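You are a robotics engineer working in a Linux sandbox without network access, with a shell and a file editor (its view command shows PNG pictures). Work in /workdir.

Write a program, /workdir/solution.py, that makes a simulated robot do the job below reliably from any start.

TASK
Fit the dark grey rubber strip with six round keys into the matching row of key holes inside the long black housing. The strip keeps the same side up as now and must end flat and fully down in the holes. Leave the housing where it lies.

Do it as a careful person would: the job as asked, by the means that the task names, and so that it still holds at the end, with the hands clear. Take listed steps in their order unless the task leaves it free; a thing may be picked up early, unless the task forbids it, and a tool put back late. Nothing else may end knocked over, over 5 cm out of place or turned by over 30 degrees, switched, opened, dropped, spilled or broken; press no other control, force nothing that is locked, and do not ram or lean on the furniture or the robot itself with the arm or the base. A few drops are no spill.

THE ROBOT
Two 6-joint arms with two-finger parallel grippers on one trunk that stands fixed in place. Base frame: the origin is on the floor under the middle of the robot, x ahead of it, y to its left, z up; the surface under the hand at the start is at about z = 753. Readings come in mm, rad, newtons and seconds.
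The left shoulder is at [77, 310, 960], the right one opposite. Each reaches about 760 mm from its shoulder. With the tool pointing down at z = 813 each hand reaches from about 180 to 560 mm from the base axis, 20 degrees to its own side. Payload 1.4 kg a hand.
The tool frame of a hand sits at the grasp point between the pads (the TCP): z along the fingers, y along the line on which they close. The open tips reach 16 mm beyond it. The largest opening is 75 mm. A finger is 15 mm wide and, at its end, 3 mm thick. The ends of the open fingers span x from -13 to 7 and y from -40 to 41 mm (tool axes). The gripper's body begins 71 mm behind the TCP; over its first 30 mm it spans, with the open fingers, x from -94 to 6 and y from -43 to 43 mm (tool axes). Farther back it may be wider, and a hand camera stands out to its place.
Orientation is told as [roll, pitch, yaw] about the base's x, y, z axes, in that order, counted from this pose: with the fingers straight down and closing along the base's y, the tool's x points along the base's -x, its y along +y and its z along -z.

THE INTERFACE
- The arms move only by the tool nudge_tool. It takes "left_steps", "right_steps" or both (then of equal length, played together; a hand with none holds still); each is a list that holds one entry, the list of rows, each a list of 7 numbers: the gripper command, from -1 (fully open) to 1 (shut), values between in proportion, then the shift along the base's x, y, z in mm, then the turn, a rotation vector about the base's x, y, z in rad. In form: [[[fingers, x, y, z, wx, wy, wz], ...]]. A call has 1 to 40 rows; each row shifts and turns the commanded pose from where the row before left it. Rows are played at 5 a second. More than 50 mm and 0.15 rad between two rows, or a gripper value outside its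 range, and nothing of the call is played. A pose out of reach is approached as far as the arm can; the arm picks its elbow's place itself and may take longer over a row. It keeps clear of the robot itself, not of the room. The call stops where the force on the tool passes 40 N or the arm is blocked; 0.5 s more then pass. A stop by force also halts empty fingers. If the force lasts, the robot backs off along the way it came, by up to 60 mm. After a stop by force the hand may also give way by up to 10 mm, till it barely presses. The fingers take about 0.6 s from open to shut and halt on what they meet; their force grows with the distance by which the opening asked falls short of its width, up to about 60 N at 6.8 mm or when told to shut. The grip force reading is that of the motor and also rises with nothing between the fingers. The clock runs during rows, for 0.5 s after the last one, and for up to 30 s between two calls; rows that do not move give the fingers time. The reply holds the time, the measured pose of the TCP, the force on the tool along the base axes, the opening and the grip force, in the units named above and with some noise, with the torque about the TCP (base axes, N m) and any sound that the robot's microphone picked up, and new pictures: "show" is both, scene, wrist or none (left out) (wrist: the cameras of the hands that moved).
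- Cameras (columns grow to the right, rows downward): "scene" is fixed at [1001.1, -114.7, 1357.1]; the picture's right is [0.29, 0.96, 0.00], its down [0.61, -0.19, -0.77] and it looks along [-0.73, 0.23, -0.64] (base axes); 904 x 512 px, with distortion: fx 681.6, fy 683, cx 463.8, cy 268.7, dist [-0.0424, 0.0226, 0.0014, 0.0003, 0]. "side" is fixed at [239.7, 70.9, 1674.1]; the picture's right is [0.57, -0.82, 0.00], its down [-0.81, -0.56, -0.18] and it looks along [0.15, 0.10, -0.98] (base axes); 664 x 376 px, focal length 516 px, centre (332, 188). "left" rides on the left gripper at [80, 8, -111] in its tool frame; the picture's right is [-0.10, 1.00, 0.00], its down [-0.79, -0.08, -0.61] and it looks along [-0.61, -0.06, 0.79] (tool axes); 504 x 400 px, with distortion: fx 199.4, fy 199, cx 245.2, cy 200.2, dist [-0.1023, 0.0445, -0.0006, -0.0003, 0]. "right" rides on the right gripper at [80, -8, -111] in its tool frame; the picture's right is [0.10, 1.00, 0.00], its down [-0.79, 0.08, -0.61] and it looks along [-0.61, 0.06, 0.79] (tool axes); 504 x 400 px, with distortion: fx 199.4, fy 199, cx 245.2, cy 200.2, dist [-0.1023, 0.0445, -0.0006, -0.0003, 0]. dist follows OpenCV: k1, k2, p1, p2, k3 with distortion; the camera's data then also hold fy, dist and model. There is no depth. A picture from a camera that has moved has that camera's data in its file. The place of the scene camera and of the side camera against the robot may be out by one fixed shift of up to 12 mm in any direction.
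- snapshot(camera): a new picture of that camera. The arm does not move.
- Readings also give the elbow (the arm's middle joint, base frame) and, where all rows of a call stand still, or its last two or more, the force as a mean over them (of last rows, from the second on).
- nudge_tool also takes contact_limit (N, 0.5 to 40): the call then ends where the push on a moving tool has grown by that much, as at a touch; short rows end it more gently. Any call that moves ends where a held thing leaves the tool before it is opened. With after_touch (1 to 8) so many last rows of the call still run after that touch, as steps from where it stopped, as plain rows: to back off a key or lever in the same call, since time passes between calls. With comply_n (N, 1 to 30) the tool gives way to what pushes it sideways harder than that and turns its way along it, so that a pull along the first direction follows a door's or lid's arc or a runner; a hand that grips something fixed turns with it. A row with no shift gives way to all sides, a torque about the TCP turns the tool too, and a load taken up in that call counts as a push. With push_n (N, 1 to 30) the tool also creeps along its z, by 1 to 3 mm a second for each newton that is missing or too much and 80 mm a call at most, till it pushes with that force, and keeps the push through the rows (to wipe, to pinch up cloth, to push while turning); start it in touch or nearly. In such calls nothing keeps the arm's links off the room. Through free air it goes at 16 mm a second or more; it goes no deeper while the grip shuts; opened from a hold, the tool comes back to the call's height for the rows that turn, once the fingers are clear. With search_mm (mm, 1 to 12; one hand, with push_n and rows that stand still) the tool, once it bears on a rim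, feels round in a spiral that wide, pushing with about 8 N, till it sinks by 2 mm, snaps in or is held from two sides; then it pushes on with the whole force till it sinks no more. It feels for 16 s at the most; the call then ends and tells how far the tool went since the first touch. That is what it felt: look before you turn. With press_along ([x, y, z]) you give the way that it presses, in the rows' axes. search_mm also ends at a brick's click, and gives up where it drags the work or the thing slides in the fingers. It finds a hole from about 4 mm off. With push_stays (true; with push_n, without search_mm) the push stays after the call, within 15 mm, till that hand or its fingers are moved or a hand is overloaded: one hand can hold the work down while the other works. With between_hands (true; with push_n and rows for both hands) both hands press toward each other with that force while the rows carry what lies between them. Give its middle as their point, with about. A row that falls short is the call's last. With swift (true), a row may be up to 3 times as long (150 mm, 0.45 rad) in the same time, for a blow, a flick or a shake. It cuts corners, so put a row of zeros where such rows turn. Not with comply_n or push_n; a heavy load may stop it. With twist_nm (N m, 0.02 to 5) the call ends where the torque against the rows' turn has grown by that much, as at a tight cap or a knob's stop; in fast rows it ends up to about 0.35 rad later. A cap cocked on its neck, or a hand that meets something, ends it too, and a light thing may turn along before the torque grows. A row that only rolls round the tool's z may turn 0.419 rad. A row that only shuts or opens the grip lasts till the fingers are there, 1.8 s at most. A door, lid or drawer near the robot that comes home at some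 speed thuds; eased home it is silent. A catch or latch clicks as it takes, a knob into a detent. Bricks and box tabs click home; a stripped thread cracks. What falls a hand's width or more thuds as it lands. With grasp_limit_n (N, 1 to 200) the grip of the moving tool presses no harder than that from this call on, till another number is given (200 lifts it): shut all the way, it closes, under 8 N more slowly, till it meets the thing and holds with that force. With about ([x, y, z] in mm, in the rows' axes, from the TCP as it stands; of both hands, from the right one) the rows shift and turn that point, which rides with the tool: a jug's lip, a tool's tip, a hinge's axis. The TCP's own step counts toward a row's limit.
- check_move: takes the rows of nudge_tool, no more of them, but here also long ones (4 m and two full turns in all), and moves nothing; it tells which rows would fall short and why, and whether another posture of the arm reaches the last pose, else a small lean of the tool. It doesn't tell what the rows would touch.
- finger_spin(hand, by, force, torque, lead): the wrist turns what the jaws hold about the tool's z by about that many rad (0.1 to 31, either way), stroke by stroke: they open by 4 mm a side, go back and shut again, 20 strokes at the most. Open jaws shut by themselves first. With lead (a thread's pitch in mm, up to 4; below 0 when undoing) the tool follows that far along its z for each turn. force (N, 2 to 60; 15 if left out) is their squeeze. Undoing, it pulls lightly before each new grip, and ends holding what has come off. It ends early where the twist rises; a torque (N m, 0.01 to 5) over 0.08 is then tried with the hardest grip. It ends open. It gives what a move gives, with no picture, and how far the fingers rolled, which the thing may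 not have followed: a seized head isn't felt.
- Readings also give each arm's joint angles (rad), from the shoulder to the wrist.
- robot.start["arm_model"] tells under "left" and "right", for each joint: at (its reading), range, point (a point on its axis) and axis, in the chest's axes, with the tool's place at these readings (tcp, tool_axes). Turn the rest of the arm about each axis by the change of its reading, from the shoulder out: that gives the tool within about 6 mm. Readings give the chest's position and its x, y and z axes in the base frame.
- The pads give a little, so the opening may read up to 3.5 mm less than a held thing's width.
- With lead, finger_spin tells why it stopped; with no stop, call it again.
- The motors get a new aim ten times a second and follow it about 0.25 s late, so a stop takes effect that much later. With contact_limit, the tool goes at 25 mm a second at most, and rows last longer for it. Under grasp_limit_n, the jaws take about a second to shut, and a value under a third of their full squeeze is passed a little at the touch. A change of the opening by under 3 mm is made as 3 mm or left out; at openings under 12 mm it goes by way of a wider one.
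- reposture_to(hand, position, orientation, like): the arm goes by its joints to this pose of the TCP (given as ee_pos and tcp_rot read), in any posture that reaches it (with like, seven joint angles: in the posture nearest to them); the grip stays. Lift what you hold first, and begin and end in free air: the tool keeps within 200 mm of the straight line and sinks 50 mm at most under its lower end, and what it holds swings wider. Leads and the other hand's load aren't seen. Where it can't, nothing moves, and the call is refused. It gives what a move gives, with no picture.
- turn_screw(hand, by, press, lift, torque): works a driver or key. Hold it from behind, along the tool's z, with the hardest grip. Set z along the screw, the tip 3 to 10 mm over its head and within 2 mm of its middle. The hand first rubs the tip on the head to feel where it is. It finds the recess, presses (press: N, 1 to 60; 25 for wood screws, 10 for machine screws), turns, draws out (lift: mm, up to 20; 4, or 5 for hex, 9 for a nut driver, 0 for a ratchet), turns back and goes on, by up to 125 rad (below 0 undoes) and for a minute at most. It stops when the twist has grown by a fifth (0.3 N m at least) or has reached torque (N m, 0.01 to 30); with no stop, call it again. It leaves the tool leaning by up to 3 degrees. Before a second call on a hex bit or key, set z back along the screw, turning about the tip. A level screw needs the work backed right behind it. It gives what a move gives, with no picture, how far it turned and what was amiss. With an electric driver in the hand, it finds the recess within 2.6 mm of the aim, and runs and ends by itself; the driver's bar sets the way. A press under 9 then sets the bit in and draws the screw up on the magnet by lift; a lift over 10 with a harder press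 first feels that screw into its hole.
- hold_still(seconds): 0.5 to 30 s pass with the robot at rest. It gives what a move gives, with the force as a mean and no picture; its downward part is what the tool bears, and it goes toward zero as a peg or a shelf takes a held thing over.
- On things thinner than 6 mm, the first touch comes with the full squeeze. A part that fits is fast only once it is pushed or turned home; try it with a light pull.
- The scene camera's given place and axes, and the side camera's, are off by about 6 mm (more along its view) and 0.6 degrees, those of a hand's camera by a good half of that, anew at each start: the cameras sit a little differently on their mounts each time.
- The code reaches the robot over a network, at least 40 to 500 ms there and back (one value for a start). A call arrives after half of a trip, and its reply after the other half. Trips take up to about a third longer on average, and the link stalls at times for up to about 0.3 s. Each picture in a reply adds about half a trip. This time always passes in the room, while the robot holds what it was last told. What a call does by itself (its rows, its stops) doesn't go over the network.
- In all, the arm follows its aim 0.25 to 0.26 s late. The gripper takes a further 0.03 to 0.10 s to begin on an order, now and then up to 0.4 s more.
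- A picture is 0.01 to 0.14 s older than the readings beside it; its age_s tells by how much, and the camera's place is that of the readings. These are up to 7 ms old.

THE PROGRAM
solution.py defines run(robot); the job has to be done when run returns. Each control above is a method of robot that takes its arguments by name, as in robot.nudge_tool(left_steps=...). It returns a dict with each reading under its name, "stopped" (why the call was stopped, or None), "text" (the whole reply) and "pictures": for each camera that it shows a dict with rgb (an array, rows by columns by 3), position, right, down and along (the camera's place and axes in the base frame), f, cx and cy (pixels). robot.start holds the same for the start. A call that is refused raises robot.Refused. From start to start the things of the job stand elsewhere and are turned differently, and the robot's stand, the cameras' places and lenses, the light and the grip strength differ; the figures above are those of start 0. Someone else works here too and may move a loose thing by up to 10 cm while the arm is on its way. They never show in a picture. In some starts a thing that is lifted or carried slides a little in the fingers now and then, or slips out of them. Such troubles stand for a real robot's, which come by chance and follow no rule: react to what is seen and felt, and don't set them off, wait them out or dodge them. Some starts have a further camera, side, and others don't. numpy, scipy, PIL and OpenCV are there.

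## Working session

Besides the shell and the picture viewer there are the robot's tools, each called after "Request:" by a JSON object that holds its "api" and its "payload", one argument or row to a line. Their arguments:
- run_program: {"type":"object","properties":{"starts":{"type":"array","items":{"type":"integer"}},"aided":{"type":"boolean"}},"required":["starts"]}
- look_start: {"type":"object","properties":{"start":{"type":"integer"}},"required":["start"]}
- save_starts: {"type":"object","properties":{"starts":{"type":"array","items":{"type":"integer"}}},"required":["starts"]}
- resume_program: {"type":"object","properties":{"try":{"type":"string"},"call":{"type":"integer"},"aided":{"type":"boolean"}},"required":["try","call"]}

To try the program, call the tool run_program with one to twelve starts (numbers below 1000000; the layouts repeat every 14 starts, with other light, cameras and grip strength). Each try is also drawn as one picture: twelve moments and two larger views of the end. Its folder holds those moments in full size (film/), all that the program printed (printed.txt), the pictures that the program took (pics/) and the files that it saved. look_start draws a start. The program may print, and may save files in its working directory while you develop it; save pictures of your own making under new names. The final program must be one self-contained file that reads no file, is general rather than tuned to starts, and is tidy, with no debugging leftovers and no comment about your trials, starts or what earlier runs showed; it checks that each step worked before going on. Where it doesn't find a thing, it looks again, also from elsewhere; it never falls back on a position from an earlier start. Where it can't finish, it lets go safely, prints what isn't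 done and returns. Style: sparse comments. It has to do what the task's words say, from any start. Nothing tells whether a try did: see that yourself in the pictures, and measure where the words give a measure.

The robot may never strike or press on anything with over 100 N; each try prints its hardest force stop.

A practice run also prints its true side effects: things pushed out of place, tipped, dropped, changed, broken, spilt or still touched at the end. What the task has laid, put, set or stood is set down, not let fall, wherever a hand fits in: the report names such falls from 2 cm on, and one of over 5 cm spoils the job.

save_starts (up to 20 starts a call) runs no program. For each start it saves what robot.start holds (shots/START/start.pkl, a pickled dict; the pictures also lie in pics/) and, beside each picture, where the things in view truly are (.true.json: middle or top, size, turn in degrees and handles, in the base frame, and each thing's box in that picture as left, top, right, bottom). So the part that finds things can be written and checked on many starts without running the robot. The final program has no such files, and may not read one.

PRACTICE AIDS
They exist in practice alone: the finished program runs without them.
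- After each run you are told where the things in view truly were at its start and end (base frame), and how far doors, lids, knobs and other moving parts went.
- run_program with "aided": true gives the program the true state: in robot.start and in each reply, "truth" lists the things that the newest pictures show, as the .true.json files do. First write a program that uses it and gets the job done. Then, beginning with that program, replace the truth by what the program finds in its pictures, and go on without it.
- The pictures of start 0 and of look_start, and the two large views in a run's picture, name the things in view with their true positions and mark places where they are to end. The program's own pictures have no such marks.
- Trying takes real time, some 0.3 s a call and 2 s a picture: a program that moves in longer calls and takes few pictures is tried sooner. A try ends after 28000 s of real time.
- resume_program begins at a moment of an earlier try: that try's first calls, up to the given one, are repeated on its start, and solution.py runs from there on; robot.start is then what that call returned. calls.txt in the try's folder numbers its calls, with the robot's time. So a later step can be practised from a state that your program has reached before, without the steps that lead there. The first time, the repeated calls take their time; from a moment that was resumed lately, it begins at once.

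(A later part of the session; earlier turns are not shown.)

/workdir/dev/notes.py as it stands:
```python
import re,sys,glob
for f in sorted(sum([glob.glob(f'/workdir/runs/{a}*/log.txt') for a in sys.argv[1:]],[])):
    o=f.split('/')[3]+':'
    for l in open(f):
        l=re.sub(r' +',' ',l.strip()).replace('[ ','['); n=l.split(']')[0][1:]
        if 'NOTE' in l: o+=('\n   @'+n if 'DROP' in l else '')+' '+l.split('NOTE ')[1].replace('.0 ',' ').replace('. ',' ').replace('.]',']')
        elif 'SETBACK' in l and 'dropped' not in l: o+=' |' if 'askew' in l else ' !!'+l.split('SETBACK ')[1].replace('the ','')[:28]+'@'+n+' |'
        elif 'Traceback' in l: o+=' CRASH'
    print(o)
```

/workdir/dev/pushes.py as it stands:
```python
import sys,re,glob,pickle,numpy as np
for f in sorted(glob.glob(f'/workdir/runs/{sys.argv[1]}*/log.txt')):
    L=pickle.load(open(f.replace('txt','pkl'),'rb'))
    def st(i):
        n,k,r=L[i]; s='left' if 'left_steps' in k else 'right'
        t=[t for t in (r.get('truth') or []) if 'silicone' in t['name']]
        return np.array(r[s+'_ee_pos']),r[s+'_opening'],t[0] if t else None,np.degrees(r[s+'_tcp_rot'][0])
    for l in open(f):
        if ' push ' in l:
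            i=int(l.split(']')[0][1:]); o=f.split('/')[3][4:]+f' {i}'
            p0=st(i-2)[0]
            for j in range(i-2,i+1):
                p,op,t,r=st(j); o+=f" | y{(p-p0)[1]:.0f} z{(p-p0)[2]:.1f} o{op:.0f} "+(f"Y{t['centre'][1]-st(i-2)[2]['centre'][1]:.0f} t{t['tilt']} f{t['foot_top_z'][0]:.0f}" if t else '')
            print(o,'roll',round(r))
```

Request:
{"api": "run_program", "payload": {
  "starts": [63,64,69,61],
  "aided": true
}}

```text
start 63: the program ran to its end; ended at 641 s after 454 calls; force stops 0; side effects: none; picture: runs/039_start63/film.png
truly, at the start (base frame, mm): silicone key strip middle [477.0, -11.0, 757.0], turned -142.0 degrees; key holes top [420.0, -88.0, 755.0], turned 0.0 degrees; inspection stamp middle [350.0, 135.0, 792.0], turned 0.0 degrees; lot card middle [316.0, -300.0, 761.0], turned -90.0 degrees; ink pad middle [485.0, 142.0, 761.0], turned -90.0 degrees; key strip tray middle [440.0, -300.0, 771.0], turned -92.0 degrees; panel housing middle [420.0, -109.0, 768.0], turned 0.0 degrees; circuit board middle [364.0, -457.0, 793.0], turned -135.0 degrees; circuit board middle [411.0, -446.0, 765.0], turned -149.0 degrees; circuit board middle [379.0, -449.0, 766.0], turned -105.0 degrees; circuit board middle [423.0, -454.0, 784.0], turned -115.0 degrees; circuit board middle [366.0, -476.0, 783.0], turned -93.0 degrees; circuit board middle [446.0, -451.0, 772.0], turned 94.0 degrees; circuit board middle [393.0, -499.0, 774.0], turned -126.0 degrees; circuit board middle [499.0, -446.0, 771.0], turned -84.0 degrees; tester mains plug middle [645.0, 188.0, 819.0], turned 0.0 degrees
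truly, at the end (base frame, mm): silicone key strip middle [419.0, -84.0, 760.0], turned 179.0 degrees; key holes top [420.0, -85.0, 755.0], turned 0.0 degrees; circuit board middle [364.0, -457.0, 793.0], turned -135.0 degrees; circuit board middle [366.0, -476.0, 783.0], turned -93.0 degrees; circuit board middle [379.0, -449.0, 766.0], turned -105.0 degrees; lot card middle [316.0, -300.0, 761.0], turned -90.0 degrees; circuit board middle [423.0, -454.0, 784.0], turned -115.0 degrees; circuit board middle [411.0, -446.0, 765.0], turned -149.0 degrees; circuit board middle [393.0, -499.0, 774.0], turned -126.0 degrees; circuit board middle [402.0, -523.0, 776.0], turned -39.0 degrees; circuit board middle [446.0, -451.0, 772.0], turned 94.0 degrees; circuit board middle [428.0, -519.0, 774.0], turned -139.0 degrees; key strip tray middle [440.0, -300.0, 771.0], turned -92.0 degrees; circuit board middle [451.0, -525.0, 776.0], turned -115.0 degrees; circuit board middle [478.0, -526.0, 777.0], turned -142.0 degrees; circuit board middle [499.0, -446.0, 771.0], turned -84.0 degrees
truly, parts that move: tester lid turns from 0 (shut) to 100 (open) degrees: -0 at the start, -0 to -0 on the way, -0 at the end

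start 64: the program ran to its end; ended at 357 s after 225 calls; force stops 0; side effects: none; picture: runs/039_start64/film.png
truly, at the start (base frame, mm): silicone key strip middle [471.0, 68.0, 757.0], turned 28.0 degrees; key holes top [433.0, -50.0, 755.0], turned 9.0 degrees; inspection stamp middle [400.0, 185.0, 792.0], turned 0.0 degrees; lot card middle [366.0, -250.0, 761.0], turned -90.0 degrees; panel housing middle [436.0, -71.0, 768.0], turned 9.0 degrees; key strip tray middle [490.0, -250.0, 771.0], turned -92.0 degrees; ink pad middle [535.0, 192.0, 761.0], turned -90.0 degrees; circuit board middle [414.0, -407.0, 793.0], turned -135.0 degrees; circuit board middle [461.0, -396.0, 765.0], turned -149.0 degrees; circuit board middle [429.0, -399.0, 766.0], turned -105.0 degrees; circuit board middle [473.0, -404.0, 784.0], turned -115.0 degrees; circuit board middle [416.0, -426.0, 783.0], turned -93.0 degrees; circuit board middle [496.0, -401.0, 772.0], turned 94.0 degrees; circuit board middle [443.0, -449.0, 774.0], turned -126.0 degrees; circuit board middle [549.0, -396.0, 771.0], turned -84.0 degrees; tester mains plug middle [695.0, 238.0, 819.0], turned 0.0 degrees
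truly, at the end (base frame, mm): silicone key strip middle [432.0, -115.0, 762.0], turned 9.0 degrees; key holes top [433.0, -50.0, 755.0], turned 9.0 degrees; circuit board middle [414.0, -407.0, 793.0], turned -135.0 degrees; circuit board middle [416.0, -426.0, 783.0], turned -93.0 degrees; circuit board middle [429.0, -399.0, 766.0], turned -105.0 degrees; circuit board middle [443.0, -449.0, 774.0], turned -126.0 degrees; circuit board middle [461.0, -396.0, 765.0], turned -149.0 degrees; circuit board middle [473.0, -404.0, 784.0], turned -115.0 degrees; lot card middle [366.0, -250.0, 761.0], turned -90.0 degrees; circuit board middle [478.0, -469.0, 774.0], turned -139.0 degrees; circuit board middle [496.0, -401.0, 772.0], turned 94.0 degrees; inspection stamp middle [400.0, 185.0, 792.0], turned 0.0 degrees; circuit board middle [501.0, -475.0, 776.0], turned -115.0 degrees; circuit board middle [528.0, -476.0, 777.0], turned -142.0 degrees; key strip tray middle [490.0, -250.0, 771.0], turned -92.0 degrees; circuit board middle [549.0, -396.0, 771.0], turned -84.0 degrees

start 69: the program ran to its end; ended at 1095 s after 578 calls; force stops 0; side effects: none; picture: runs/039_start69/film.png
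truly, at the start (base frame, mm): silicone key strip middle [329.0, 129.0, 757.0], turned 134.0 degrees; key holes top [405.0, -16.0, 755.0], turned -177.0 degrees; inspection stamp middle [350.0, 235.0, 792.0], turned 0.0 degrees; panel housing middle [404.0, 5.0, 768.0], turned -177.0 degrees; lot card middle [316.0, -200.0, 761.0], turned -90.0 degrees; ink pad middle [485.0, 242.0, 761.0], turned -90.0 degrees; key strip tray middle [440.0, -200.0, 771.0], turned -92.0 degrees; circuit board middle [364.0, -357.0, 793.0], turned -135.0 degrees; tester mains plug middle [645.0, 288.0, 819.0], turned 0.0 degrees; circuit board middle [380.0, -349.0, 766.0], turned -105.0 degrees; circuit board middle [411.0, -346.0, 765.0], turned -149.0 degrees; circuit board middle [366.0, -376.0, 783.0], turned -93.0 degrees; circuit board middle [423.0, -354.0, 784.0], turned -115.0 degrees; circuit board middle [446.0, -351.0, 772.0], turned 94.0 degrees; circuit board middle [393.0, -399.0, 774.0], turned -126.0 degrees; green tested bin middle [650.0, 70.0, 783.0], turned -91.0 degrees
truly, at the end (base frame, mm): silicone key strip middle [406.0, -15.0, 764.0], turned -177.0 degrees; key holes top [405.0, -17.0, 755.0], turned -177.0 degrees; circuit board middle [364.0, -357.0, 793.0], turned -135.0 degrees; circuit board middle [366.0, -376.0, 783.0], turned -93.0 degrees; circuit board middle [393.0, -399.0, 774.0], turned -126.0 degrees; circuit board middle [380.0, -349.0, 766.0], turned -105.0 degrees; circuit board middle [402.0, -423.0, 776.0], turned -39.0 degrees; circuit board middle [423.0, -354.0, 784.0], turned -115.0 degrees; circuit board middle [411.0, -346.0, 765.0], turned -149.0 degrees; circuit board middle [428.0, -419.0, 774.0], turned -139.0 degrees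; inspection stamp middle [350.0, 235.0, 792.0], turned 0.0 degrees; circuit board middle [451.0, -425.0, 776.0], turned -115.0 degrees; circuit board middle [446.0, -351.0, 772.0], turned 94.0 degrees; circuit board middle [478.0, -426.0, 777.0], turned -142.0 degrees; lot card middle [316.0, -200.0, 761.0], turned -90.0 degrees; circuit board middle [499.0, -346.0, 771.0], turned -84.0 degrees

start 61: the program ran to its end; ended at 1060 s after 663 calls; force stops 0; side effects: none; picture: runs/039_start61/film.png
truly, at the start (base frame, mm): silicone key strip middle [428.0, 99.0, 757.0], turned 132.0 degrees; key holes top [499.0, -22.0, 755.0], turned 2.0 degrees; lot card middle [416.0, -250.0, 761.0], turned -90.0 degrees; inspection stamp middle [450.0, 185.0, 792.0], turned 0.0 degrees; panel housing middle [500.0, -43.0, 768.0], turned 2.0 degrees; key strip tray middle [540.0, -250.0, 771.0], turned -92.0 degrees; ink pad middle [585.0, 192.0, 761.0], turned -90.0 degrees; circuit board middle [464.0, -407.0, 793.0], turned -135.0 degrees; circuit board middle [479.0, -399.0, 766.0], turned -105.0 degrees; circuit board middle [511.0, -396.0, 765.0], turned -149.0 degrees; circuit board middle [466.0, -426.0, 783.0], turned -93.0 degrees; circuit board middle [523.0, -404.0, 784.0], turned -115.0 degrees; circuit board middle [546.0, -401.0, 772.0], turned 94.0 degrees; circuit board middle [599.0, -396.0, 771.0], turned -84.0 degrees
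truly, at the end (base frame, mm): silicone key strip middle [497.0, -22.0, 760.0], turned -178.0 degrees; key holes top [498.0, -21.0, 755.0], turned 3.0 degrees; circuit board middle [464.0, -407.0, 793.0], turned -135.0 degrees; circuit board middle [466.0, -426.0, 783.0], turned -93.0 degrees; circuit board middle [479.0, -399.0, 766.0], turned -105.0 degrees; lot card middle [416.0, -250.0, 761.0], turned -90.0 degrees; circuit board middle [493.0, -449.0, 774.0], turned -126.0 degrees; circuit board middle [511.0, -396.0, 765.0], turned -149.0 degrees; circuit board middle [523.0, -404.0, 784.0], turned -115.0 degrees; circuit board middle [528.0, -469.0, 774.0], turned -139.0 degrees; inspection stamp middle [450.0, 185.0, 792.0], turned 0.0 degrees; circuit board middle [546.0, -401.0, 772.0], turned 94.0 degrees; circuit board middle [551.0, -475.0, 776.0], turned -115.0 degrees; circuit board middle [578.0, -476.0, 777.0], turned -142.0 degrees; key strip tray middle [540.0, -250.0, 771.0], turned -92.0 degrees; circuit board middle [599.0, -396.0, 771.0], turned -84.0 degrees
truly, parts that move: tester lid turns from 0 (shut) to 100 (open) degrees: -0 at the start, -0 to -0 on the way, -0 at the end
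```

```bash
cd /workdir; python dev/notes.py 039 | fold -w 220; python dev/pushes.py 039
```

```text
039_start61:
   @139 DROP 22 [-16 39 2] t180 y-1 h0 rescue 180 [-17 43 -9] opening 7.5 -> [4 -124 2] t180 y0 h0 !!a pose is out of reach@182 | rescue -180 [3 -126 -11] opening 8.1 -> [5 -124 2] t180 y1 h0 | rescue 180 [3 -125 -12] op
ening 8.2 -> [21 -115 4] t58 y1 h0 | rescue 57 [21 -120 -1] -> [21 -109 2] t0 y1 h0 |
   @334 DROP 26 [-7 27 4] t58 y1 h0 rescue -57 [-8 34 1] opening 13.3 -> [-16 48 4] t58 y0 h0 | rescue -57 [-16 52 -0] -> [-16 42 2] t0 y1 h0 |
   @442 DROP -63 [0 -64 2] t0 y1 h0 rescue -0 [0 -65 -2] tip 1.8 -> [0 -69 4] t58 y1 h0 | rescue 57 [0 -74 -3] opening 13.7 -> [-25 65 4] t58 y1 h0 | rescue 57 [-25 63 -0] -> [-25 71 2] t0 y1 h0 | SEATED
039_start63:
   @50 DROP 26 [-10 48 2] t180 y0 h0 rescue 180 [30 50 -9] opening 7.6 -> [13 70 4] t58 y0 h0 | rescue -57 [14 73 1] -> [13 64 2] t0 y0 h0 |
   @168 DROP 25 [7 46 2] t180 y2 h0 rescue 180 [7 48 -10] opening 7.6 -> [12 66 4] t58 y-1 h0 | rescue -57 [14 69 0] -> [12 60 2] t0 y-1 h0 |
   @277 DROP 25 [3 43 2] t180 y-3 h0 rescue 180 [4 45 -10] opening 12.0 -> [11 69 4] t58 y0 h0 | rescue -57 [14 71 0] -> [11 63 2] t0 y0 h0 | !!strip does not lie right in @382 | SEATED
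039_start64: !!strip is not where it was se@28 |
   @84 DROP -63 [-11 -64 7] t115 y0 h0 -> [-11 -64 7] t115 y0 h0 !!strip is not where it was se@100 | -> [-11 -64 7] t115 y0 h0 !!strip is not where it was se@116 | -> [-11 -64 7] t115 y0 h0 !!strip is not where it was s
e@132 | -> [-11 -64 7] t115 y0 h0 !!strip is not where it was se@148 | -> [-11 -64 7] t115 y0 h0 !!strip is not where it was se@163 | -> [-11 -64 7] t115 y0 h0 !!strip is not where it was se@178 | -> [-11 -64 7] t115 y0 
h0 !!strip is not where it was se@193 | -> [-11 -64 7] t115 y0 h0 !!strip is not where it was se@208 | -> [-11 -64 7] t115 y0 h0 !!strip is not where it was se@223 |
039_start69: !!left arm was stopped@72 | rescue 29 [-1 -4 10] opening 7.7 -> [-13 51 2] t0 y0 h1 | !!right arm was stopped@147 | rescue -57 [-19 43 1] -> [-16 55 2] t0 y-1 h1 |
   @226 DROP -53 [5 -46 24] t3 y-6 h1 rescue -0 [7 -47 23] opening 15.2 -> [-14 65 2] t0 y-1 h1 |
   @314 DROP 24 [2 23 2] t0 y-2 h1 rescue -0 [1 24 1] tip 2.42 -> [2 27 5] t63 y-2 h1 | rescue 57 [1 31 -0] opening 13.7 -> [9 43 2] t180 y-14 h1 !!right arm was stopped@363 | rescue 180 [8 44 -10] opening 8.1 -> [11 -12
0 2] t180 y2 h1 | rescue -180 [11 -121 -6] opening 7.7 -> [1 -119 2] t180 y2 h1 | rescue -180 [4 -123 -5] opening 12.1 -> [5 -112 10] t172 y3 h1 !!right arm was stopped@464 | !!right arm was stopped@466 | rescue 180 [42 
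-108 -6] opening 7.7 -> [25 -102 2] t180 y-9 h1 !!right arm was stopped@490 | rescue 180 [26 -104 -9] opening 8.2 -> [9 -91 2] t0 y0 h1 | !!strip does not lie right in @575 |
start61 181 | y0 z0.0 o8 Y0 t142 f753 | y4 z0.0 o8 Y1 t141 f753 | y26 z-0.1 o12 Y-3 t180 f753 roll -44
start61 220 | y0 z0.0 o8 Y0 t147 f753 | y3 z0.2 o8 Y3 t148 f753 | y26 z-2.4 o13 Y-1 t180 f753 roll -31
start61 260 | y0 z0.0 o8 Y0 t145 f753 | y4 z0.7 o8 Y1 t145 f753 | y26 z-2.1 o12 Y14 t58 f750 roll -30
start63 89 | y0 z0.0 o8 Y0 t144 f753 | y-1 z0.1 o8 Y0 t144 f753 | y-25 z-2.3 o12 Y-12 t58 f750 roll 30
start63 209 | y0 z0.0 o8 Y0 t147 f753 | y-3 z0.7 o8 Y-2 t146 f753 | y-28 z-1.1 o12 Y-15 t58 f750 roll 30
start63 315 | y0 z0.0 o7 Y0 t144 f753 | y-3 z1.2 o7 Y-1 t143 f753 | y-27 z-2.2 o12 Y-13 t58 f750 roll 30
start69 398 | y0 z0.0 o8 Y0 t139 f753 | y-2 z1.4 o8 Y0 t139 f753 | y-25 z-1.4 o13 Y5 t180 f753 roll 45
start69 439 | y0 z0.0 o8 Y0 t151 f753 | y-1 z0.7 o8 Y0 t150 f753 | y-25 z-2.2 o13 Y3 t180 f753 roll 30
start69 525 | y0 z0.0 o8 Y0 t151 f753 | y-1 z0.9 o8 Y0 t150 f753 | y-22 z3.5 o13 Y-15 t109 f753 roll 32
```

```bash
cd /workdir; rm -rf dev/src_039; cp -r src dev/src_039; dev/mk.sh src/d_job.py
```

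```text
(no output)
```

Request:
{"api": "run_program", "payload": {
  "starts": [72,73,74,75,76,77,78,79,80,81,82,83],
  "aided": true
}}

```text
start 72: the program ran to its end; ended at 88 s after 74 calls; force stops 0; side effects: none; picture: runs/040_start72/film.png
truly, at the start (base frame, mm): silicone key strip middle [392.0, 53.0, 757.0], turned -49.0 degrees; key holes top [392.0, -78.0, 755.0], turned 4.0 degrees; inspection stamp middle [350.0, 185.0, 792.0], turned 0.0 degrees; panel housing middle [394.0, -99.0, 768.0], turned 4.0 degrees; lot card middle [316.0, -250.0, 761.0], turned -90.0 degrees; ink pad middle [485.0, 192.0, 761.0], turned -90.0 degrees; key strip tray middle [440.0, -250.0, 771.0], turned -92.0 degrees; circuit board middle [364.0, -407.0, 793.0], turned -135.0 degrees; circuit board middle [411.0, -396.0, 765.0], turned -149.0 degrees; circuit board middle [379.0, -399.0, 766.0], turned -105.0 degrees; circuit board middle [423.0, -404.0, 784.0], turned -115.0 degrees; circuit board middle [366.0, -426.0, 783.0], turned -93.0 degrees; circuit board middle [446.0, -401.0, 772.0], turned 94.0 degrees; circuit board middle [393.0, -449.0, 774.0], turned -126.0 degrees; tester mains plug middle [645.0, 238.0, 819.0], turned 0.0 degrees; circuit board middle [499.0, -396.0, 771.0], turned -84.0 degrees
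truly, at the end (base frame, mm): silicone key strip middle [392.0, -78.0, 760.0], turned 4.0 degrees; key holes top [393.0, -77.0, 755.0], turned 4.0 degrees; circuit board middle [364.0, -407.0, 793.0], turned -135.0 degrees; circuit board middle [366.0, -426.0, 783.0], turned -93.0 degrees; circuit board middle [379.0, -399.0, 766.0], turned -105.0 degrees; circuit board middle [393.0, -449.0, 774.0], turned -126.0 degrees; circuit board middle [423.0, -404.0, 784.0], turned -115.0 degrees; circuit board middle [411.0, -396.0, 765.0], turned -149.0 degrees; circuit board middle [402.0, -473.0, 776.0], turned -39.0 degrees; circuit board middle [428.0, -469.0, 774.0], turned -139.0 degrees; lot card middle [316.0, -250.0, 761.0], turned -90.0 degrees; circuit board middle [446.0, -401.0, 772.0], turned 94.0 degrees; circuit board middle [451.0, -475.0, 776.0], turned -115.0 degrees; inspection stamp middle [350.0, 185.0, 792.0], turned 0.0 degrees; circuit board middle [478.0, -476.0, 777.0], turned -142.0 degrees; circuit board middle [499.0, -396.0, 771.0], turned -84.0 degrees
The strip is seated.

start 73: the program ran to its end; ended at 122 s after 85 calls; force stops 0; side effects: none; picture: runs/040_start73/film.png
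truly, at the start (base frame, mm): silicone key strip middle [449.0, 76.0, 757.0], turned -167.0 degrees; key holes top [441.0, -61.0, 755.0], turned -171.0 degrees; lot card middle [366.0, -250.0, 761.0], turned -90.0 degrees; panel housing middle [437.0, -40.0, 768.0], turned -171.0 degrees; inspection stamp middle [400.0, 185.0, 792.0], turned 0.0 degrees; key strip tray middle [490.0, -250.0, 771.0], turned -92.0 degrees; circuit board middle [414.0, -407.0, 793.0], turned -135.0 degrees; circuit board middle [461.0, -396.0, 765.0], turned -149.0 degrees; circuit board middle [429.0, -399.0, 766.0], turned -105.0 degrees; circuit board middle [473.0, -404.0, 784.0], turned -115.0 degrees; circuit board middle [416.0, -426.0, 783.0], turned -93.0 degrees; circuit board middle [496.0, -401.0, 772.0], turned 94.0 degrees; ink pad middle [535.0, 192.0, 761.0], turned -90.0 degrees; circuit board middle [443.0, -449.0, 774.0], turned -126.0 degrees; circuit board middle [549.0, -396.0, 771.0], turned -84.0 degrees; circuit board middle [478.0, -469.0, 774.0], turned -139.0 degrees
truly, at the end (base frame, mm): silicone key strip middle [441.0, -61.0, 760.0], turned -171.0 degrees; key holes top [441.0, -62.0, 755.0], turned -171.0 degrees; circuit board middle [414.0, -407.0, 793.0], turned -135.0 degrees; circuit board middle [416.0, -426.0, 783.0], turned -93.0 degrees; circuit board middle [429.0, -399.0, 766.0], turned -105.0 degrees; lot card middle [366.0, -250.0, 761.0], turned -90.0 degrees; circuit board middle [443.0, -449.0, 774.0], turned -126.0 degrees; circuit board middle [461.0, -396.0, 765.0], turned -149.0 degrees; circuit board middle [473.0, -404.0, 784.0], turned -115.0 degrees; circuit board middle [478.0, -469.0, 774.0], turned -139.0 degrees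; circuit board middle [496.0, -401.0, 772.0], turned 94.0 degrees; circuit board middle [501.0, -475.0, 776.0], turned -115.0 degrees; inspection stamp middle [400.0, 185.0, 792.0], turned 0.0 degrees; key strip tray middle [490.0, -250.0, 771.0], turned -92.0 degrees; circuit board middle [528.0, -476.0, 777.0], turned -142.0 degrees; circuit board middle [549.0, -396.0, 771.0], turned -84.0 degrees
The strip is seated.

start 74: the program ran to its end; ended at 91 s after 73 calls; force stops 0; side effects: none; picture: runs/040_start74/film.png
truly, at the start (base frame, mm): silicone key strip middle [462.0, 70.0, 757.0], turned 150.0 degrees; key holes top [414.0, -43.0, 755.0], turned -14.0 degrees; inspection stamp middle [350.0, 185.0, 792.0], turned 0.0 degrees; ink pad middle [485.0, 192.0, 761.0], turned -90.0 degrees; panel housing middle [409.0, -63.0, 768.0], turned -14.0 degrees; lot card middle [316.0, -250.0, 761.0], turned -90.0 degrees; key strip tray middle [440.0, -250.0, 771.0], turned -92.0 degrees; tester mains plug middle [645.0, 238.0, 819.0], turned 0.0 degrees; circuit board middle [364.0, -407.0, 793.0], turned -135.0 degrees; circuit board middle [411.0, -396.0, 765.0], turned -149.0 degrees; circuit board middle [379.0, -399.0, 766.0], turned -105.0 degrees; circuit board middle [423.0, -404.0, 784.0], turned -115.0 degrees; green tested bin middle [650.0, 20.0, 783.0], turned -91.0 degrees; circuit board middle [446.0, -401.0, 772.0], turned 94.0 degrees; circuit board middle [366.0, -426.0, 783.0], turned -93.0 degrees; circuit board middle [651.0, 20.0, 762.0], turned -3.0 degrees
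truly, at the end (base frame, mm): silicone key strip middle [414.0, -42.0, 760.0], turned 166.0 degrees; key holes top [415.0, -42.0, 755.0], turned -14.0 degrees; circuit board middle [364.0, -407.0, 793.0], turned -135.0 degrees; circuit board middle [366.0, -426.0, 783.0], turned -93.0 degrees; circuit board middle [379.0, -399.0, 766.0], turned -105.0 degrees; circuit board middle [393.0, -449.0, 774.0], turned -126.0 degrees; circuit board middle [423.0, -404.0, 784.0], turned -115.0 degrees; circuit board middle [411.0, -396.0, 765.0], turned -149.0 degrees; circuit board middle [402.0, -473.0, 776.0], turned -39.0 degrees; circuit board middle [428.0, -469.0, 774.0], turned -139.0 degrees; lot card middle [316.0, -250.0, 761.0], turned -90.0 degrees; circuit board middle [446.0, -401.0, 772.0], turned 94.0 degrees; circuit board middle [451.0, -475.0, 776.0], turned -115.0 degrees; inspection stamp middle [350.0, 185.0, 792.0], turned 0.0 degrees; circuit board middle [478.0, -476.0, 777.0], turned -142.0 degrees; circuit board middle [499.0, -396.0, 771.0], turned -84.0 degrees
The strip is seated.

start 75: the program ran to its end; ended at 196 s after 120 calls; force stops 0; side effects: none; picture: runs/040_start75/film.png
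truly, at the start (base frame, mm): silicone key strip middle [428.0, 99.0, 757.0], turned 132.0 degrees; key holes top [499.0, -22.0, 755.0], turned 2.0 degrees; inspection stamp middle [450.0, 185.0, 792.0], turned 0.0 degrees; lot card middle [416.0, -250.0, 761.0], turned -90.0 degrees; panel housing middle [500.0, -43.0, 768.0], turned 2.0 degrees; key strip tray middle [540.0, -250.0, 771.0], turned -92.0 degrees; ink pad middle [585.0, 192.0, 761.0], turned -90.0 degrees; circuit board middle [464.0, -407.0, 793.0], turned -135.0 degrees; circuit board middle [479.0, -399.0, 766.0], turned -105.0 degrees; circuit board middle [466.0, -426.0, 783.0], turned -93.0 degrees; circuit board middle [511.0, -396.0, 765.0], turned -149.0 degrees; circuit board middle [523.0, -404.0, 784.0], turned -115.0 degrees; circuit board middle [546.0, -401.0, 772.0], turned 94.0 degrees; circuit board middle [493.0, -449.0, 774.0], turned -126.0 degrees
truly, at the end (base frame, mm): silicone key strip middle [499.0, -17.0, 760.0], turned -178.0 degrees; key holes top [499.0, -17.0, 755.0], turned 2.0 degrees; circuit board middle [464.0, -407.0, 793.0], turned -135.0 degrees; circuit board middle [466.0, -426.0, 783.0], turned -93.0 degrees; lot card middle [416.0, -250.0, 761.0], turned -90.0 degrees; circuit board middle [479.0, -399.0, 766.0], turned -105.0 degrees; circuit board middle [493.0, -449.0, 774.0], turned -126.0 degrees; circuit board middle [511.0, -396.0, 765.0], turned -149.0 degrees; circuit board middle [523.0, -404.0, 784.0], turned -115.0 degrees; circuit board middle [528.0, -469.0, 774.0], turned -139.0 degrees; inspection stamp middle [450.0, 185.0, 792.0], turned 0.0 degrees; circuit board middle [546.0, -401.0, 772.0], turned 94.0 degrees; circuit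 board middle [551.0, -475.0, 776.0], turned -115.0 degrees; key strip tray middle [540.0, -250.0, 771.0], turned -92.0 degrees; circuit board middle [578.0, -476.0, 777.0], turned -142.0 degrees; circuit board middle [599.0, -396.0, 771.0], turned -84.0 degrees
The strip is seated.

start 76: the program ran to its end; ended at 225 s after 149 calls; force stops 0; side effects: none; picture: runs/040_start76/film.png
truly, at the start (base frame, mm): silicone key strip middle [511.0, 132.0, 757.0], turned 0.0 degrees; key holes top [489.0, -9.0, 755.0], turned 5.0 degrees; inspection stamp middle [450.0, 235.0, 792.0], turned 0.0 degrees; lot card middle [416.0, -200.0, 761.0], turned -90.0 degrees; panel housing middle [491.0, -30.0, 768.0], turned 5.0 degrees; ink pad middle [585.0, 242.0, 761.0], turned -90.0 degrees; key strip tray middle [540.0, -200.0, 771.0], turned -92.0 degrees; circuit board middle [464.0, -357.0, 793.0], turned -135.0 degrees; circuit board middle [466.0, -376.0, 783.0], turned -93.0 degrees; circuit board middle [479.0, -349.0, 766.0], turned -105.0 degrees; circuit board middle [511.0, -346.0, 765.0], turned -149.0 degrees; circuit board middle [523.0, -354.0, 784.0], turned -115.0 degrees; circuit board middle [546.0, -351.0, 772.0], turned 94.0 degrees; circuit board middle [493.0, -399.0, 774.0], turned -126.0 degrees
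truly, at the end (base frame, mm): silicone key strip middle [489.0, -6.0, 760.0], turned 6.0 degrees; key holes top [489.0, -6.0, 755.0], turned 6.0 degrees; circuit board middle [464.0, -357.0, 793.0], turned -135.0 degrees; circuit board middle [466.0, -376.0, 783.0], turned -93.0 degrees; circuit board middle [479.0, -349.0, 766.0], turned -105.0 degrees; circuit board middle [493.0, -399.0, 774.0], turned -126.0 degrees; inspection stamp middle [450.0, 235.0, 792.0], turned 0.0 degrees; lot card middle [416.0, -200.0, 761.0], turned -90.0 degrees; circuit board middle [511.0, -346.0, 765.0], turned -149.0 degrees; circuit board middle [523.0, -354.0, 784.0], turned -115.0 degrees; circuit board middle [528.0, -419.0, 774.0], turned -139.0 degrees; circuit board middle [546.0, -351.0, 772.0], turned 94.0 degrees; circuit board middle [551.0, -425.0, 776.0], turned -115.0 degrees; circuit board middle [578.0, -426.0, 777.0], turned -142.0 degrees; key strip tray middle [540.0, -200.0, 771.0], turned -92.0 degrees; circuit board middle [599.0, -346.0, 771.0], turned -84.0 degrees
The strip is seated.

start 77: the program ran to its end; ended at 824 s after 414 calls; force stops 0; side effects: none; picture: runs/040_start77/film.png
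truly, at the start (base frame, mm): silicone key strip middle [477.0, -11.0, 757.0], turned -142.0 degrees; key holes top [420.0, -88.0, 755.0], turned 0.0 degrees; inspection stamp middle [350.0, 135.0, 792.0], turned 0.0 degrees; panel housing middle [420.0, -109.0, 768.0], turned 0.0 degrees; lot card middle [316.0, -300.0, 761.0], turned -90.0 degrees; ink pad middle [485.0, 142.0, 761.0], turned -90.0 degrees; key strip tray middle [440.0, -300.0, 771.0], turned -92.0 degrees; red reject bin middle [650.0, -155.0, 783.0], turned -89.0 degrees; circuit board middle [364.0, -457.0, 793.0], turned -135.0 degrees; circuit board middle [411.0, -446.0, 765.0], turned -149.0 degrees; circuit board middle [446.0, -451.0, 772.0], turned 94.0 degrees; circuit board middle [649.0, -156.0, 762.0], turned 3.0 degrees; circuit board middle [423.0, -454.0, 784.0], turned -115.0 degrees; circuit board middle [379.0, -449.0, 766.0], turned -105.0 degrees; tester mains plug middle [645.0, 188.0, 819.0], turned 0.0 degrees; green tested bin middle [650.0, -30.0, 783.0], turned -91.0 degrees
truly, at the end (base frame, mm): silicone key strip middle [420.0, -88.0, 760.0], turned 180.0 degrees; key holes top [420.0, -87.0, 755.0], turned 0.0 degrees; circuit board middle [364.0, -457.0, 793.0], turned -135.0 degrees; circuit board middle [366.0, -476.0, 783.0], turned -93.0 degrees; circuit board middle [379.0, -449.0, 766.0], turned -105.0 degrees; lot card middle [316.0, -300.0, 761.0], turned -90.0 degrees; circuit board middle [393.0, -499.0, 774.0], turned -126.0 degrees; circuit board middle [423.0, -454.0, 784.0], turned -115.0 degrees; circuit board middle [411.0, -446.0, 765.0], turned -149.0 degrees; circuit board middle [402.0, -523.0, 776.0], turned -39.0 degrees; circuit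 board middle [428.0, -519.0, 774.0], turned -139.0 degrees; circuit board middle [446.0, -451.0, 772.0], turned 94.0 degrees; circuit board middle [451.0, -525.0, 776.0], turned -115.0 degrees; key strip tray middle [440.0, -300.0, 771.0], turned -92.0 degrees; circuit board middle [478.0, -526.0, 777.0], turned -142.0 degrees; circuit board middle [499.0, -446.0, 771.0], turned -84.0 degrees
truly, parts that move: tester lid turns from 0 (shut) to 100 (open) degrees: -0 at the start, -0 to -0 on the way, -0 at the end
The strip is seated.

start 78: the program ran to its end; ended at 616 s after 390 calls; force stops 0; side effects: none; picture: runs/040_start78/film.png
truly, at the start (base frame, mm): silicone key strip middle [471.0, 68.0, 757.0], turned 28.0 degrees; key holes top [433.0, -50.0, 755.0], turned 9.0 degrees; lot card middle [366.0, -250.0, 761.0], turned -90.0 degrees; panel housing middle [436.0, -71.0, 768.0], turned 9.0 degrees; key strip tray middle [490.0, -250.0, 771.0], turned -92.0 degrees; inspection stamp middle [400.0, 185.0, 792.0], turned 0.0 degrees; circuit board middle [414.0, -407.0, 793.0], turned -135.0 degrees; circuit board middle [461.0, -396.0, 765.0], turned -149.0 degrees; circuit board middle [429.0, -399.0, 766.0], turned -105.0 degrees; circuit board middle [473.0, -404.0, 784.0], turned -115.0 degrees; circuit board middle [416.0, -426.0, 783.0], turned -93.0 degrees; circuit board middle [496.0, -401.0, 772.0], turned 94.0 degrees; ink pad middle [535.0, 192.0, 761.0], turned -90.0 degrees; circuit board middle [443.0, -449.0, 774.0], turned -126.0 degrees; circuit board middle [549.0, -396.0, 771.0], turned -84.0 degrees; circuit board middle [478.0, -469.0, 774.0], turned -139.0 degrees
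truly, at the end (base frame, mm): silicone key strip middle [432.0, -49.0, 760.0], turned 8.0 degrees; key holes top [432.0, -49.0, 755.0], turned 8.0 degrees; circuit board middle [414.0, -407.0, 793.0], turned -135.0 degrees; circuit board middle [416.0, -426.0, 783.0], turned -93.0 degrees; circuit board middle [429.0, -399.0, 766.0], turned -105.0 degrees; circuit board middle [443.0, -449.0, 774.0], turned -126.0 degrees; lot card middle [366.0, -250.0, 761.0], turned -90.0 degrees; circuit board middle [461.0, -396.0, 765.0], turned -149.0 degrees; circuit board middle [473.0, -404.0, 784.0], turned -115.0 degrees; circuit board middle [478.0, -469.0, 774.0], turned -139.0 degrees; circuit board middle [496.0, -401.0, 772.0], turned 94.0 degrees; inspection stamp middle [400.0, 185.0, 792.0], turned 0.0 degrees; circuit board middle [501.0, -475.0, 776.0], turned -115.0 degrees; circuit board middle [528.0, -476.0, 777.0], turned -142.0 degrees; key strip tray middle [490.0, -250.0, 771.0], turned -92.0 degrees; circuit board middle [549.0, -396.0, 771.0], turned -84.0 degrees
truly, parts that move: tester lid turns from 0 (shut) to 100 (open) degrees: -0 at the start, -0 to -0 on the way, -0 at the end
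The strip is seated.

start 79: the program ran to its end; ended at 184 s after 134 calls; force stops 0; side effects: none; picture: runs/040_start79/film.png
truly, at the start (base frame, mm): silicone key strip middle [417.0, 6.0, 757.0], turned -23.0 degrees; key holes top [413.0, -82.0, 755.0], turned -8.0 degrees; panel housing middle [410.0, -103.0, 768.0], turned -8.0 degrees; lot card middle [316.0, -250.0, 761.0], turned -90.0 degrees; key strip tray middle [440.0, -250.0, 771.0], turned -92.0 degrees; inspection stamp middle [350.0, 185.0, 792.0], turned 0.0 degrees; circuit board middle [364.0, -407.0, 793.0], turned -135.0 degrees; circuit board middle [411.0, -396.0, 765.0], turned -149.0 degrees; circuit board middle [423.0, -404.0, 784.0], turned -115.0 degrees; circuit board middle [446.0, -401.0, 772.0], turned 94.0 degrees; circuit board middle [379.0, -399.0, 766.0], turned -105.0 degrees; circuit board middle [366.0, -426.0, 783.0], turned -93.0 degrees; circuit board middle [499.0, -396.0, 771.0], turned -84.0 degrees; circuit board middle [393.0, -449.0, 774.0], turned -126.0 degrees; red reject bin middle [650.0, -105.0, 783.0], turned -89.0 degrees; circuit board middle [649.0, -106.0, 762.0], turned 3.0 degrees
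truly, at the end (base frame, mm): silicone key strip middle [413.0, -83.0, 760.0], turned -8.0 degrees; key holes top [413.0, -82.0, 755.0], turned -8.0 degrees; circuit board middle [364.0, -407.0, 793.0], turned -135.0 degrees; circuit board middle [366.0, -426.0, 783.0], turned -93.0 degrees; circuit board middle [379.0, -399.0, 766.0], turned -105.0 degrees; circuit board middle [393.0, -449.0, 774.0], turned -126.0 degrees; circuit board middle [423.0, -404.0, 784.0], turned -115.0 degrees; circuit board middle [411.0, -396.0, 765.0], turned -149.0 degrees; circuit board middle [402.0, -473.0, 776.0], turned -39.0 degrees; circuit board middle [428.0, -469.0, 774.0], turned -139.0 degrees; lot card middle [316.0, -250.0, 761.0], turned -90.0 degrees; circuit board middle [446.0, -401.0, 772.0], turned 94.0 degrees; circuit board middle [451.0, -475.0, 776.0], turned -115.0 degrees; circuit board middle [478.0, -476.0, 777.0], turned -142.0 degrees; circuit board middle [499.0, -396.0, 771.0], turned -84.0 degrees; key strip tray middle [440.0, -250.0, 771.0], turned -92.0 degrees
truly, parts that move: tester lid turns from 0 (shut) to 100 (open) degrees: -0 at the start, -0 to -0 on the way, -0 at the end
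The strip is seated.

start 80: the program ran to its end; ended at 1469 s after 826 calls; force stops 0; side effects: none; picture: runs/040_start80/film.png
truly, at the start (base frame, mm): silicone key strip middle [473.0, 105.0, 757.0], turned -121.0 degrees; key holes top [487.0, 2.0, 755.0], turned 6.0 degrees; lot card middle [416.0, -200.0, 761.0], turned -90.0 degrees; panel housing middle [489.0, -19.0, 768.0], turned 6.0 degrees; key strip tray middle [540.0, -200.0, 771.0], turned -92.0 degrees; circuit board middle [464.0, -357.0, 793.0], turned -135.0 degrees; circuit board middle [466.0, -376.0, 783.0], turned -93.0 degrees; circuit board middle [479.0, -349.0, 766.0], turned -105.0 degrees; circuit board middle [511.0, -346.0, 765.0], turned -149.0 degrees; circuit board middle [523.0, -354.0, 784.0], turned -115.0 degrees; inspection stamp middle [450.0, 235.0, 792.0], turned 0.0 degrees; circuit board middle [546.0, -351.0, 772.0], turned 94.0 degrees; circuit board middle [493.0, -399.0, 774.0], turned -126.0 degrees; circuit board middle [528.0, -419.0, 774.0], turned -139.0 degrees; circuit board middle [599.0, -346.0, 771.0], turned -84.0 degrees; circuit board middle [551.0, -425.0, 776.0], turned -115.0 degrees
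truly, at the end (base frame, mm): silicone key strip middle [485.0, 4.0, 763.0], turned -174.0 degrees; key holes top [486.0, 4.0, 755.0], turned 6.0 degrees; circuit board middle [464.0, -357.0, 793.0], turned -135.0 degrees; circuit board middle [466.0, -376.0, 783.0], turned -93.0 degrees; circuit board middle [493.0, -399.0, 774.0], turned -126.0 degrees; circuit board middle [479.0, -349.0, 766.0], turned -105.0 degrees; circuit board middle [511.0, -346.0, 765.0], turned -149.0 degrees; circuit board middle [523.0, -354.0, 784.0], turned -115.0 degrees; lot card middle [416.0, -200.0, 761.0], turned -90.0 degrees; circuit board middle [528.0, -419.0, 774.0], turned -139.0 degrees; inspection stamp middle [450.0, 235.0, 792.0], turned 0.0 degrees; circuit board middle [551.0, -425.0, 776.0], turned -115.0 degrees; circuit board middle [546.0, -351.0, 772.0], turned 94.0 degrees; circuit board middle [578.0, -426.0, 777.0], turned -142.0 degrees; circuit board middle [599.0, -346.0, 771.0], turned -84.0 degrees; key strip tray middle [540.0, -200.0, 771.0], turned -92.0 degrees
The strip is not fitted: a pose is out of reach.

start 81: the program ran to its end; ended at 102 s after 86 calls; force stops 0; side effects: none; picture: runs/040_start81/film.png
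truly, at the start (base frame, mm): silicone key strip middle [343.0, 102.0, 757.0], turned 25.0 degrees; key holes top [420.0, 12.0, 755.0], turned 0.0 degrees; lot card middle [316.0, -200.0, 761.0], turned -90.0 degrees; panel housing middle [420.0, -9.0, 768.0], turned 0.0 degrees; key strip tray middle [440.0, -200.0, 771.0], turned -92.0 degrees; inspection stamp middle [350.0, 235.0, 792.0], turned 0.0 degrees; circuit board middle [364.0, -357.0, 793.0], turned -135.0 degrees; circuit board middle [411.0, -346.0, 765.0], turned -149.0 degrees; ink pad middle [485.0, 242.0, 761.0], turned -90.0 degrees; circuit board middle [380.0, -349.0, 766.0], turned -105.0 degrees; circuit board middle [423.0, -354.0, 784.0], turned -115.0 degrees; circuit board middle [446.0, -351.0, 772.0], turned 94.0 degrees; circuit board middle [366.0, -376.0, 783.0], turned -93.0 degrees; circuit board middle [499.0, -346.0, 771.0], turned -84.0 degrees; circuit board middle [393.0, -399.0, 774.0], turned -126.0 degrees; red reject bin middle [650.0, -55.0, 783.0], turned -89.0 degrees
truly, at the end (base frame, mm): silicone key strip middle [420.0, 14.0, 760.0], turned 0.0 degrees; key holes top [420.0, 14.0, 755.0], turned 0.0 degrees; circuit board middle [364.0, -357.0, 793.0], turned -135.0 degrees; circuit board middle [366.0, -376.0, 783.0], turned -93.0 degrees; circuit board middle [393.0, -399.0, 774.0], turned -126.0 degrees; circuit board middle [380.0, -349.0, 766.0], turned -105.0 degrees; circuit board middle [402.0, -423.0, 776.0], turned -39.0 degrees; circuit board middle [423.0, -354.0, 784.0], turned -115.0 degrees; circuit board middle [428.0, -419.0, 774.0], turned -139.0 degrees; circuit board middle [411.0, -346.0, 765.0], turned -149.0 degrees; inspection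 stamp middle [350.0, 235.0, 792.0], turned 0.0 degrees; circuit board middle [451.0, -425.0, 776.0], turned -115.0 degrees; circuit board middle [446.0, -351.0, 772.0], turned 94.0 degrees; circuit board middle [478.0, -426.0, 777.0], turned -142.0 degrees; lot card middle [316.0, -200.0, 761.0], turned -90.0 degrees; circuit board middle [499.0, -346.0, 771.0], turned -84.0 degrees
The strip is seated.

start 82: the program ran to its end; ended at 179 s after 130 calls; force stops 0; side effects: none; picture: runs/040_start82/film.png
truly, at the start (base frame, mm): silicone key strip middle [473.0, 63.0, 757.0], turned -147.0 degrees; key holes top [493.0, -117.0, 755.0], turned 163.0 degrees; lot card middle [416.0, -250.0, 761.0], turned -90.0 degrees; panel housing middle [499.0, -97.0, 768.0], turned 163.0 degrees; key strip tray middle [540.0, -250.0, 771.0], turned -92.0 degrees; circuit board middle [464.0, -407.0, 793.0], turned -135.0 degrees; inspection stamp middle [450.0, 185.0, 792.0], turned 0.0 degrees; circuit board middle [479.0, -399.0, 766.0], turned -105.0 degrees; circuit board middle [466.0, -426.0, 783.0], turned -93.0 degrees; circuit board middle [511.0, -396.0, 765.0], turned -149.0 degrees; circuit board middle [523.0, -404.0, 784.0], turned -115.0 degrees; circuit board middle [546.0, -401.0, 772.0], turned 94.0 degrees; circuit board middle [493.0, -449.0, 774.0], turned -126.0 degrees; ink pad middle [585.0, 192.0, 761.0], turned -90.0 degrees; circuit board middle [599.0, -396.0, 771.0], turned -84.0 degrees; circuit board middle [528.0, -469.0, 774.0], turned -139.0 degrees
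truly, at the end (base frame, mm): silicone key strip middle [494.0, -117.0, 760.0], turned 163.0 degrees; key holes top [493.0, -117.0, 755.0], turned 164.0 degrees; circuit board middle [464.0, -407.0, 793.0], turned -135.0 degrees; circuit board middle [466.0, -426.0, 783.0], turned -93.0 degrees; lot card middle [416.0, -250.0, 761.0], turned -90.0 degrees; circuit board middle [479.0, -399.0, 766.0], turned -105.0 degrees; circuit board middle [493.0, -449.0, 774.0], turned -126.0 degrees; circuit board middle [511.0, -396.0, 765.0], turned -149.0 degrees; circuit board middle [523.0, -404.0, 784.0], turned -115.0 degrees; circuit board middle [528.0, -469.0, 774.0], turned -139.0 degrees; inspection stamp middle [450.0, 185.0, 792.0], turned 0.0 degrees; circuit board middle [546.0, -401.0, 772.0], turned 94.0 degrees; circuit board middle [551.0, -475.0, 776.0], turned -115.0 degrees; key strip tray middle [540.0, -250.0, 771.0], turned -92.0 degrees; circuit board middle [578.0, -476.0, 777.0], turned -142.0 degrees; circuit board middle [599.0, -396.0, 771.0], turned -84.0 degrees
The strip is seated.

start 83: the program ran to its end; ended at 85 s after 69 calls; force stops 0; side effects: none; picture: runs/040_start83/film.png
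truly, at the start (base frame, mm): silicone key strip middle [329.0, 129.0, 757.0], turned 134.0 degrees; key holes top [405.0, -16.0, 755.0], turned -177.0 degrees; inspection stamp middle [350.0, 235.0, 792.0], turned 0.0 degrees; lot card middle [316.0, -200.0, 761.0], turned -90.0 degrees; panel housing middle [404.0, 5.0, 768.0], turned -177.0 degrees; ink pad middle [485.0, 242.0, 761.0], turned -90.0 degrees; key strip tray middle [440.0, -200.0, 771.0], turned -92.0 degrees; circuit board middle [364.0, -357.0, 793.0], turned -135.0 degrees; circuit board middle [379.0, -349.0, 766.0], turned -105.0 degrees; circuit board middle [411.0, -346.0, 765.0], turned -149.0 degrees; circuit board middle [366.0, -376.0, 783.0], turned -93.0 degrees; circuit board middle [423.0, -354.0, 784.0], turned -115.0 degrees; circuit board middle [446.0, -351.0, 772.0], turned 94.0 degrees; tester mains plug middle [645.0, 288.0, 819.0], turned 0.0 degrees; circuit board middle [393.0, -399.0, 774.0], turned -126.0 degrees; green tested bin middle [650.0, 70.0, 783.0], turned -91.0 degrees
truly, at the end (base frame, mm): silicone key strip middle [405.0, -16.0, 760.0], turned -177.0 degrees; key holes top [405.0, -17.0, 755.0], turned -177.0 degrees; circuit board middle [364.0, -357.0, 793.0], turned -135.0 degrees; circuit board middle [366.0, -376.0, 783.0], turned -93.0 degrees; circuit board middle [393.0, -399.0, 774.0], turned -126.0 degrees; circuit board middle [379.0, -349.0, 766.0], turned -105.0 degrees; circuit board middle [402.0, -423.0, 776.0], turned -39.0 degrees; circuit board middle [423.0, -354.0, 784.0], turned -115.0 degrees; circuit board middle [428.0, -419.0, 774.0], turned -139.0 degrees; circuit board middle [411.0, -346.0, 765.0], turned -149.0 degrees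; inspection stamp middle [350.0, 235.0, 792.0], turned 0.0 degrees; circuit board middle [451.0, -425.0, 776.0], turned -115.0 degrees; circuit board middle [446.0, -351.0, 772.0], turned 94.0 degrees; circuit board middle [478.0, -426.0, 777.0], turned -142.0 degrees; lot card middle [316.0, -200.0, 761.0], turned -90.0 degrees; circuit board middle [499.0, -346.0, 771.0], turned -84.0 degrees
The strip is seated.
```

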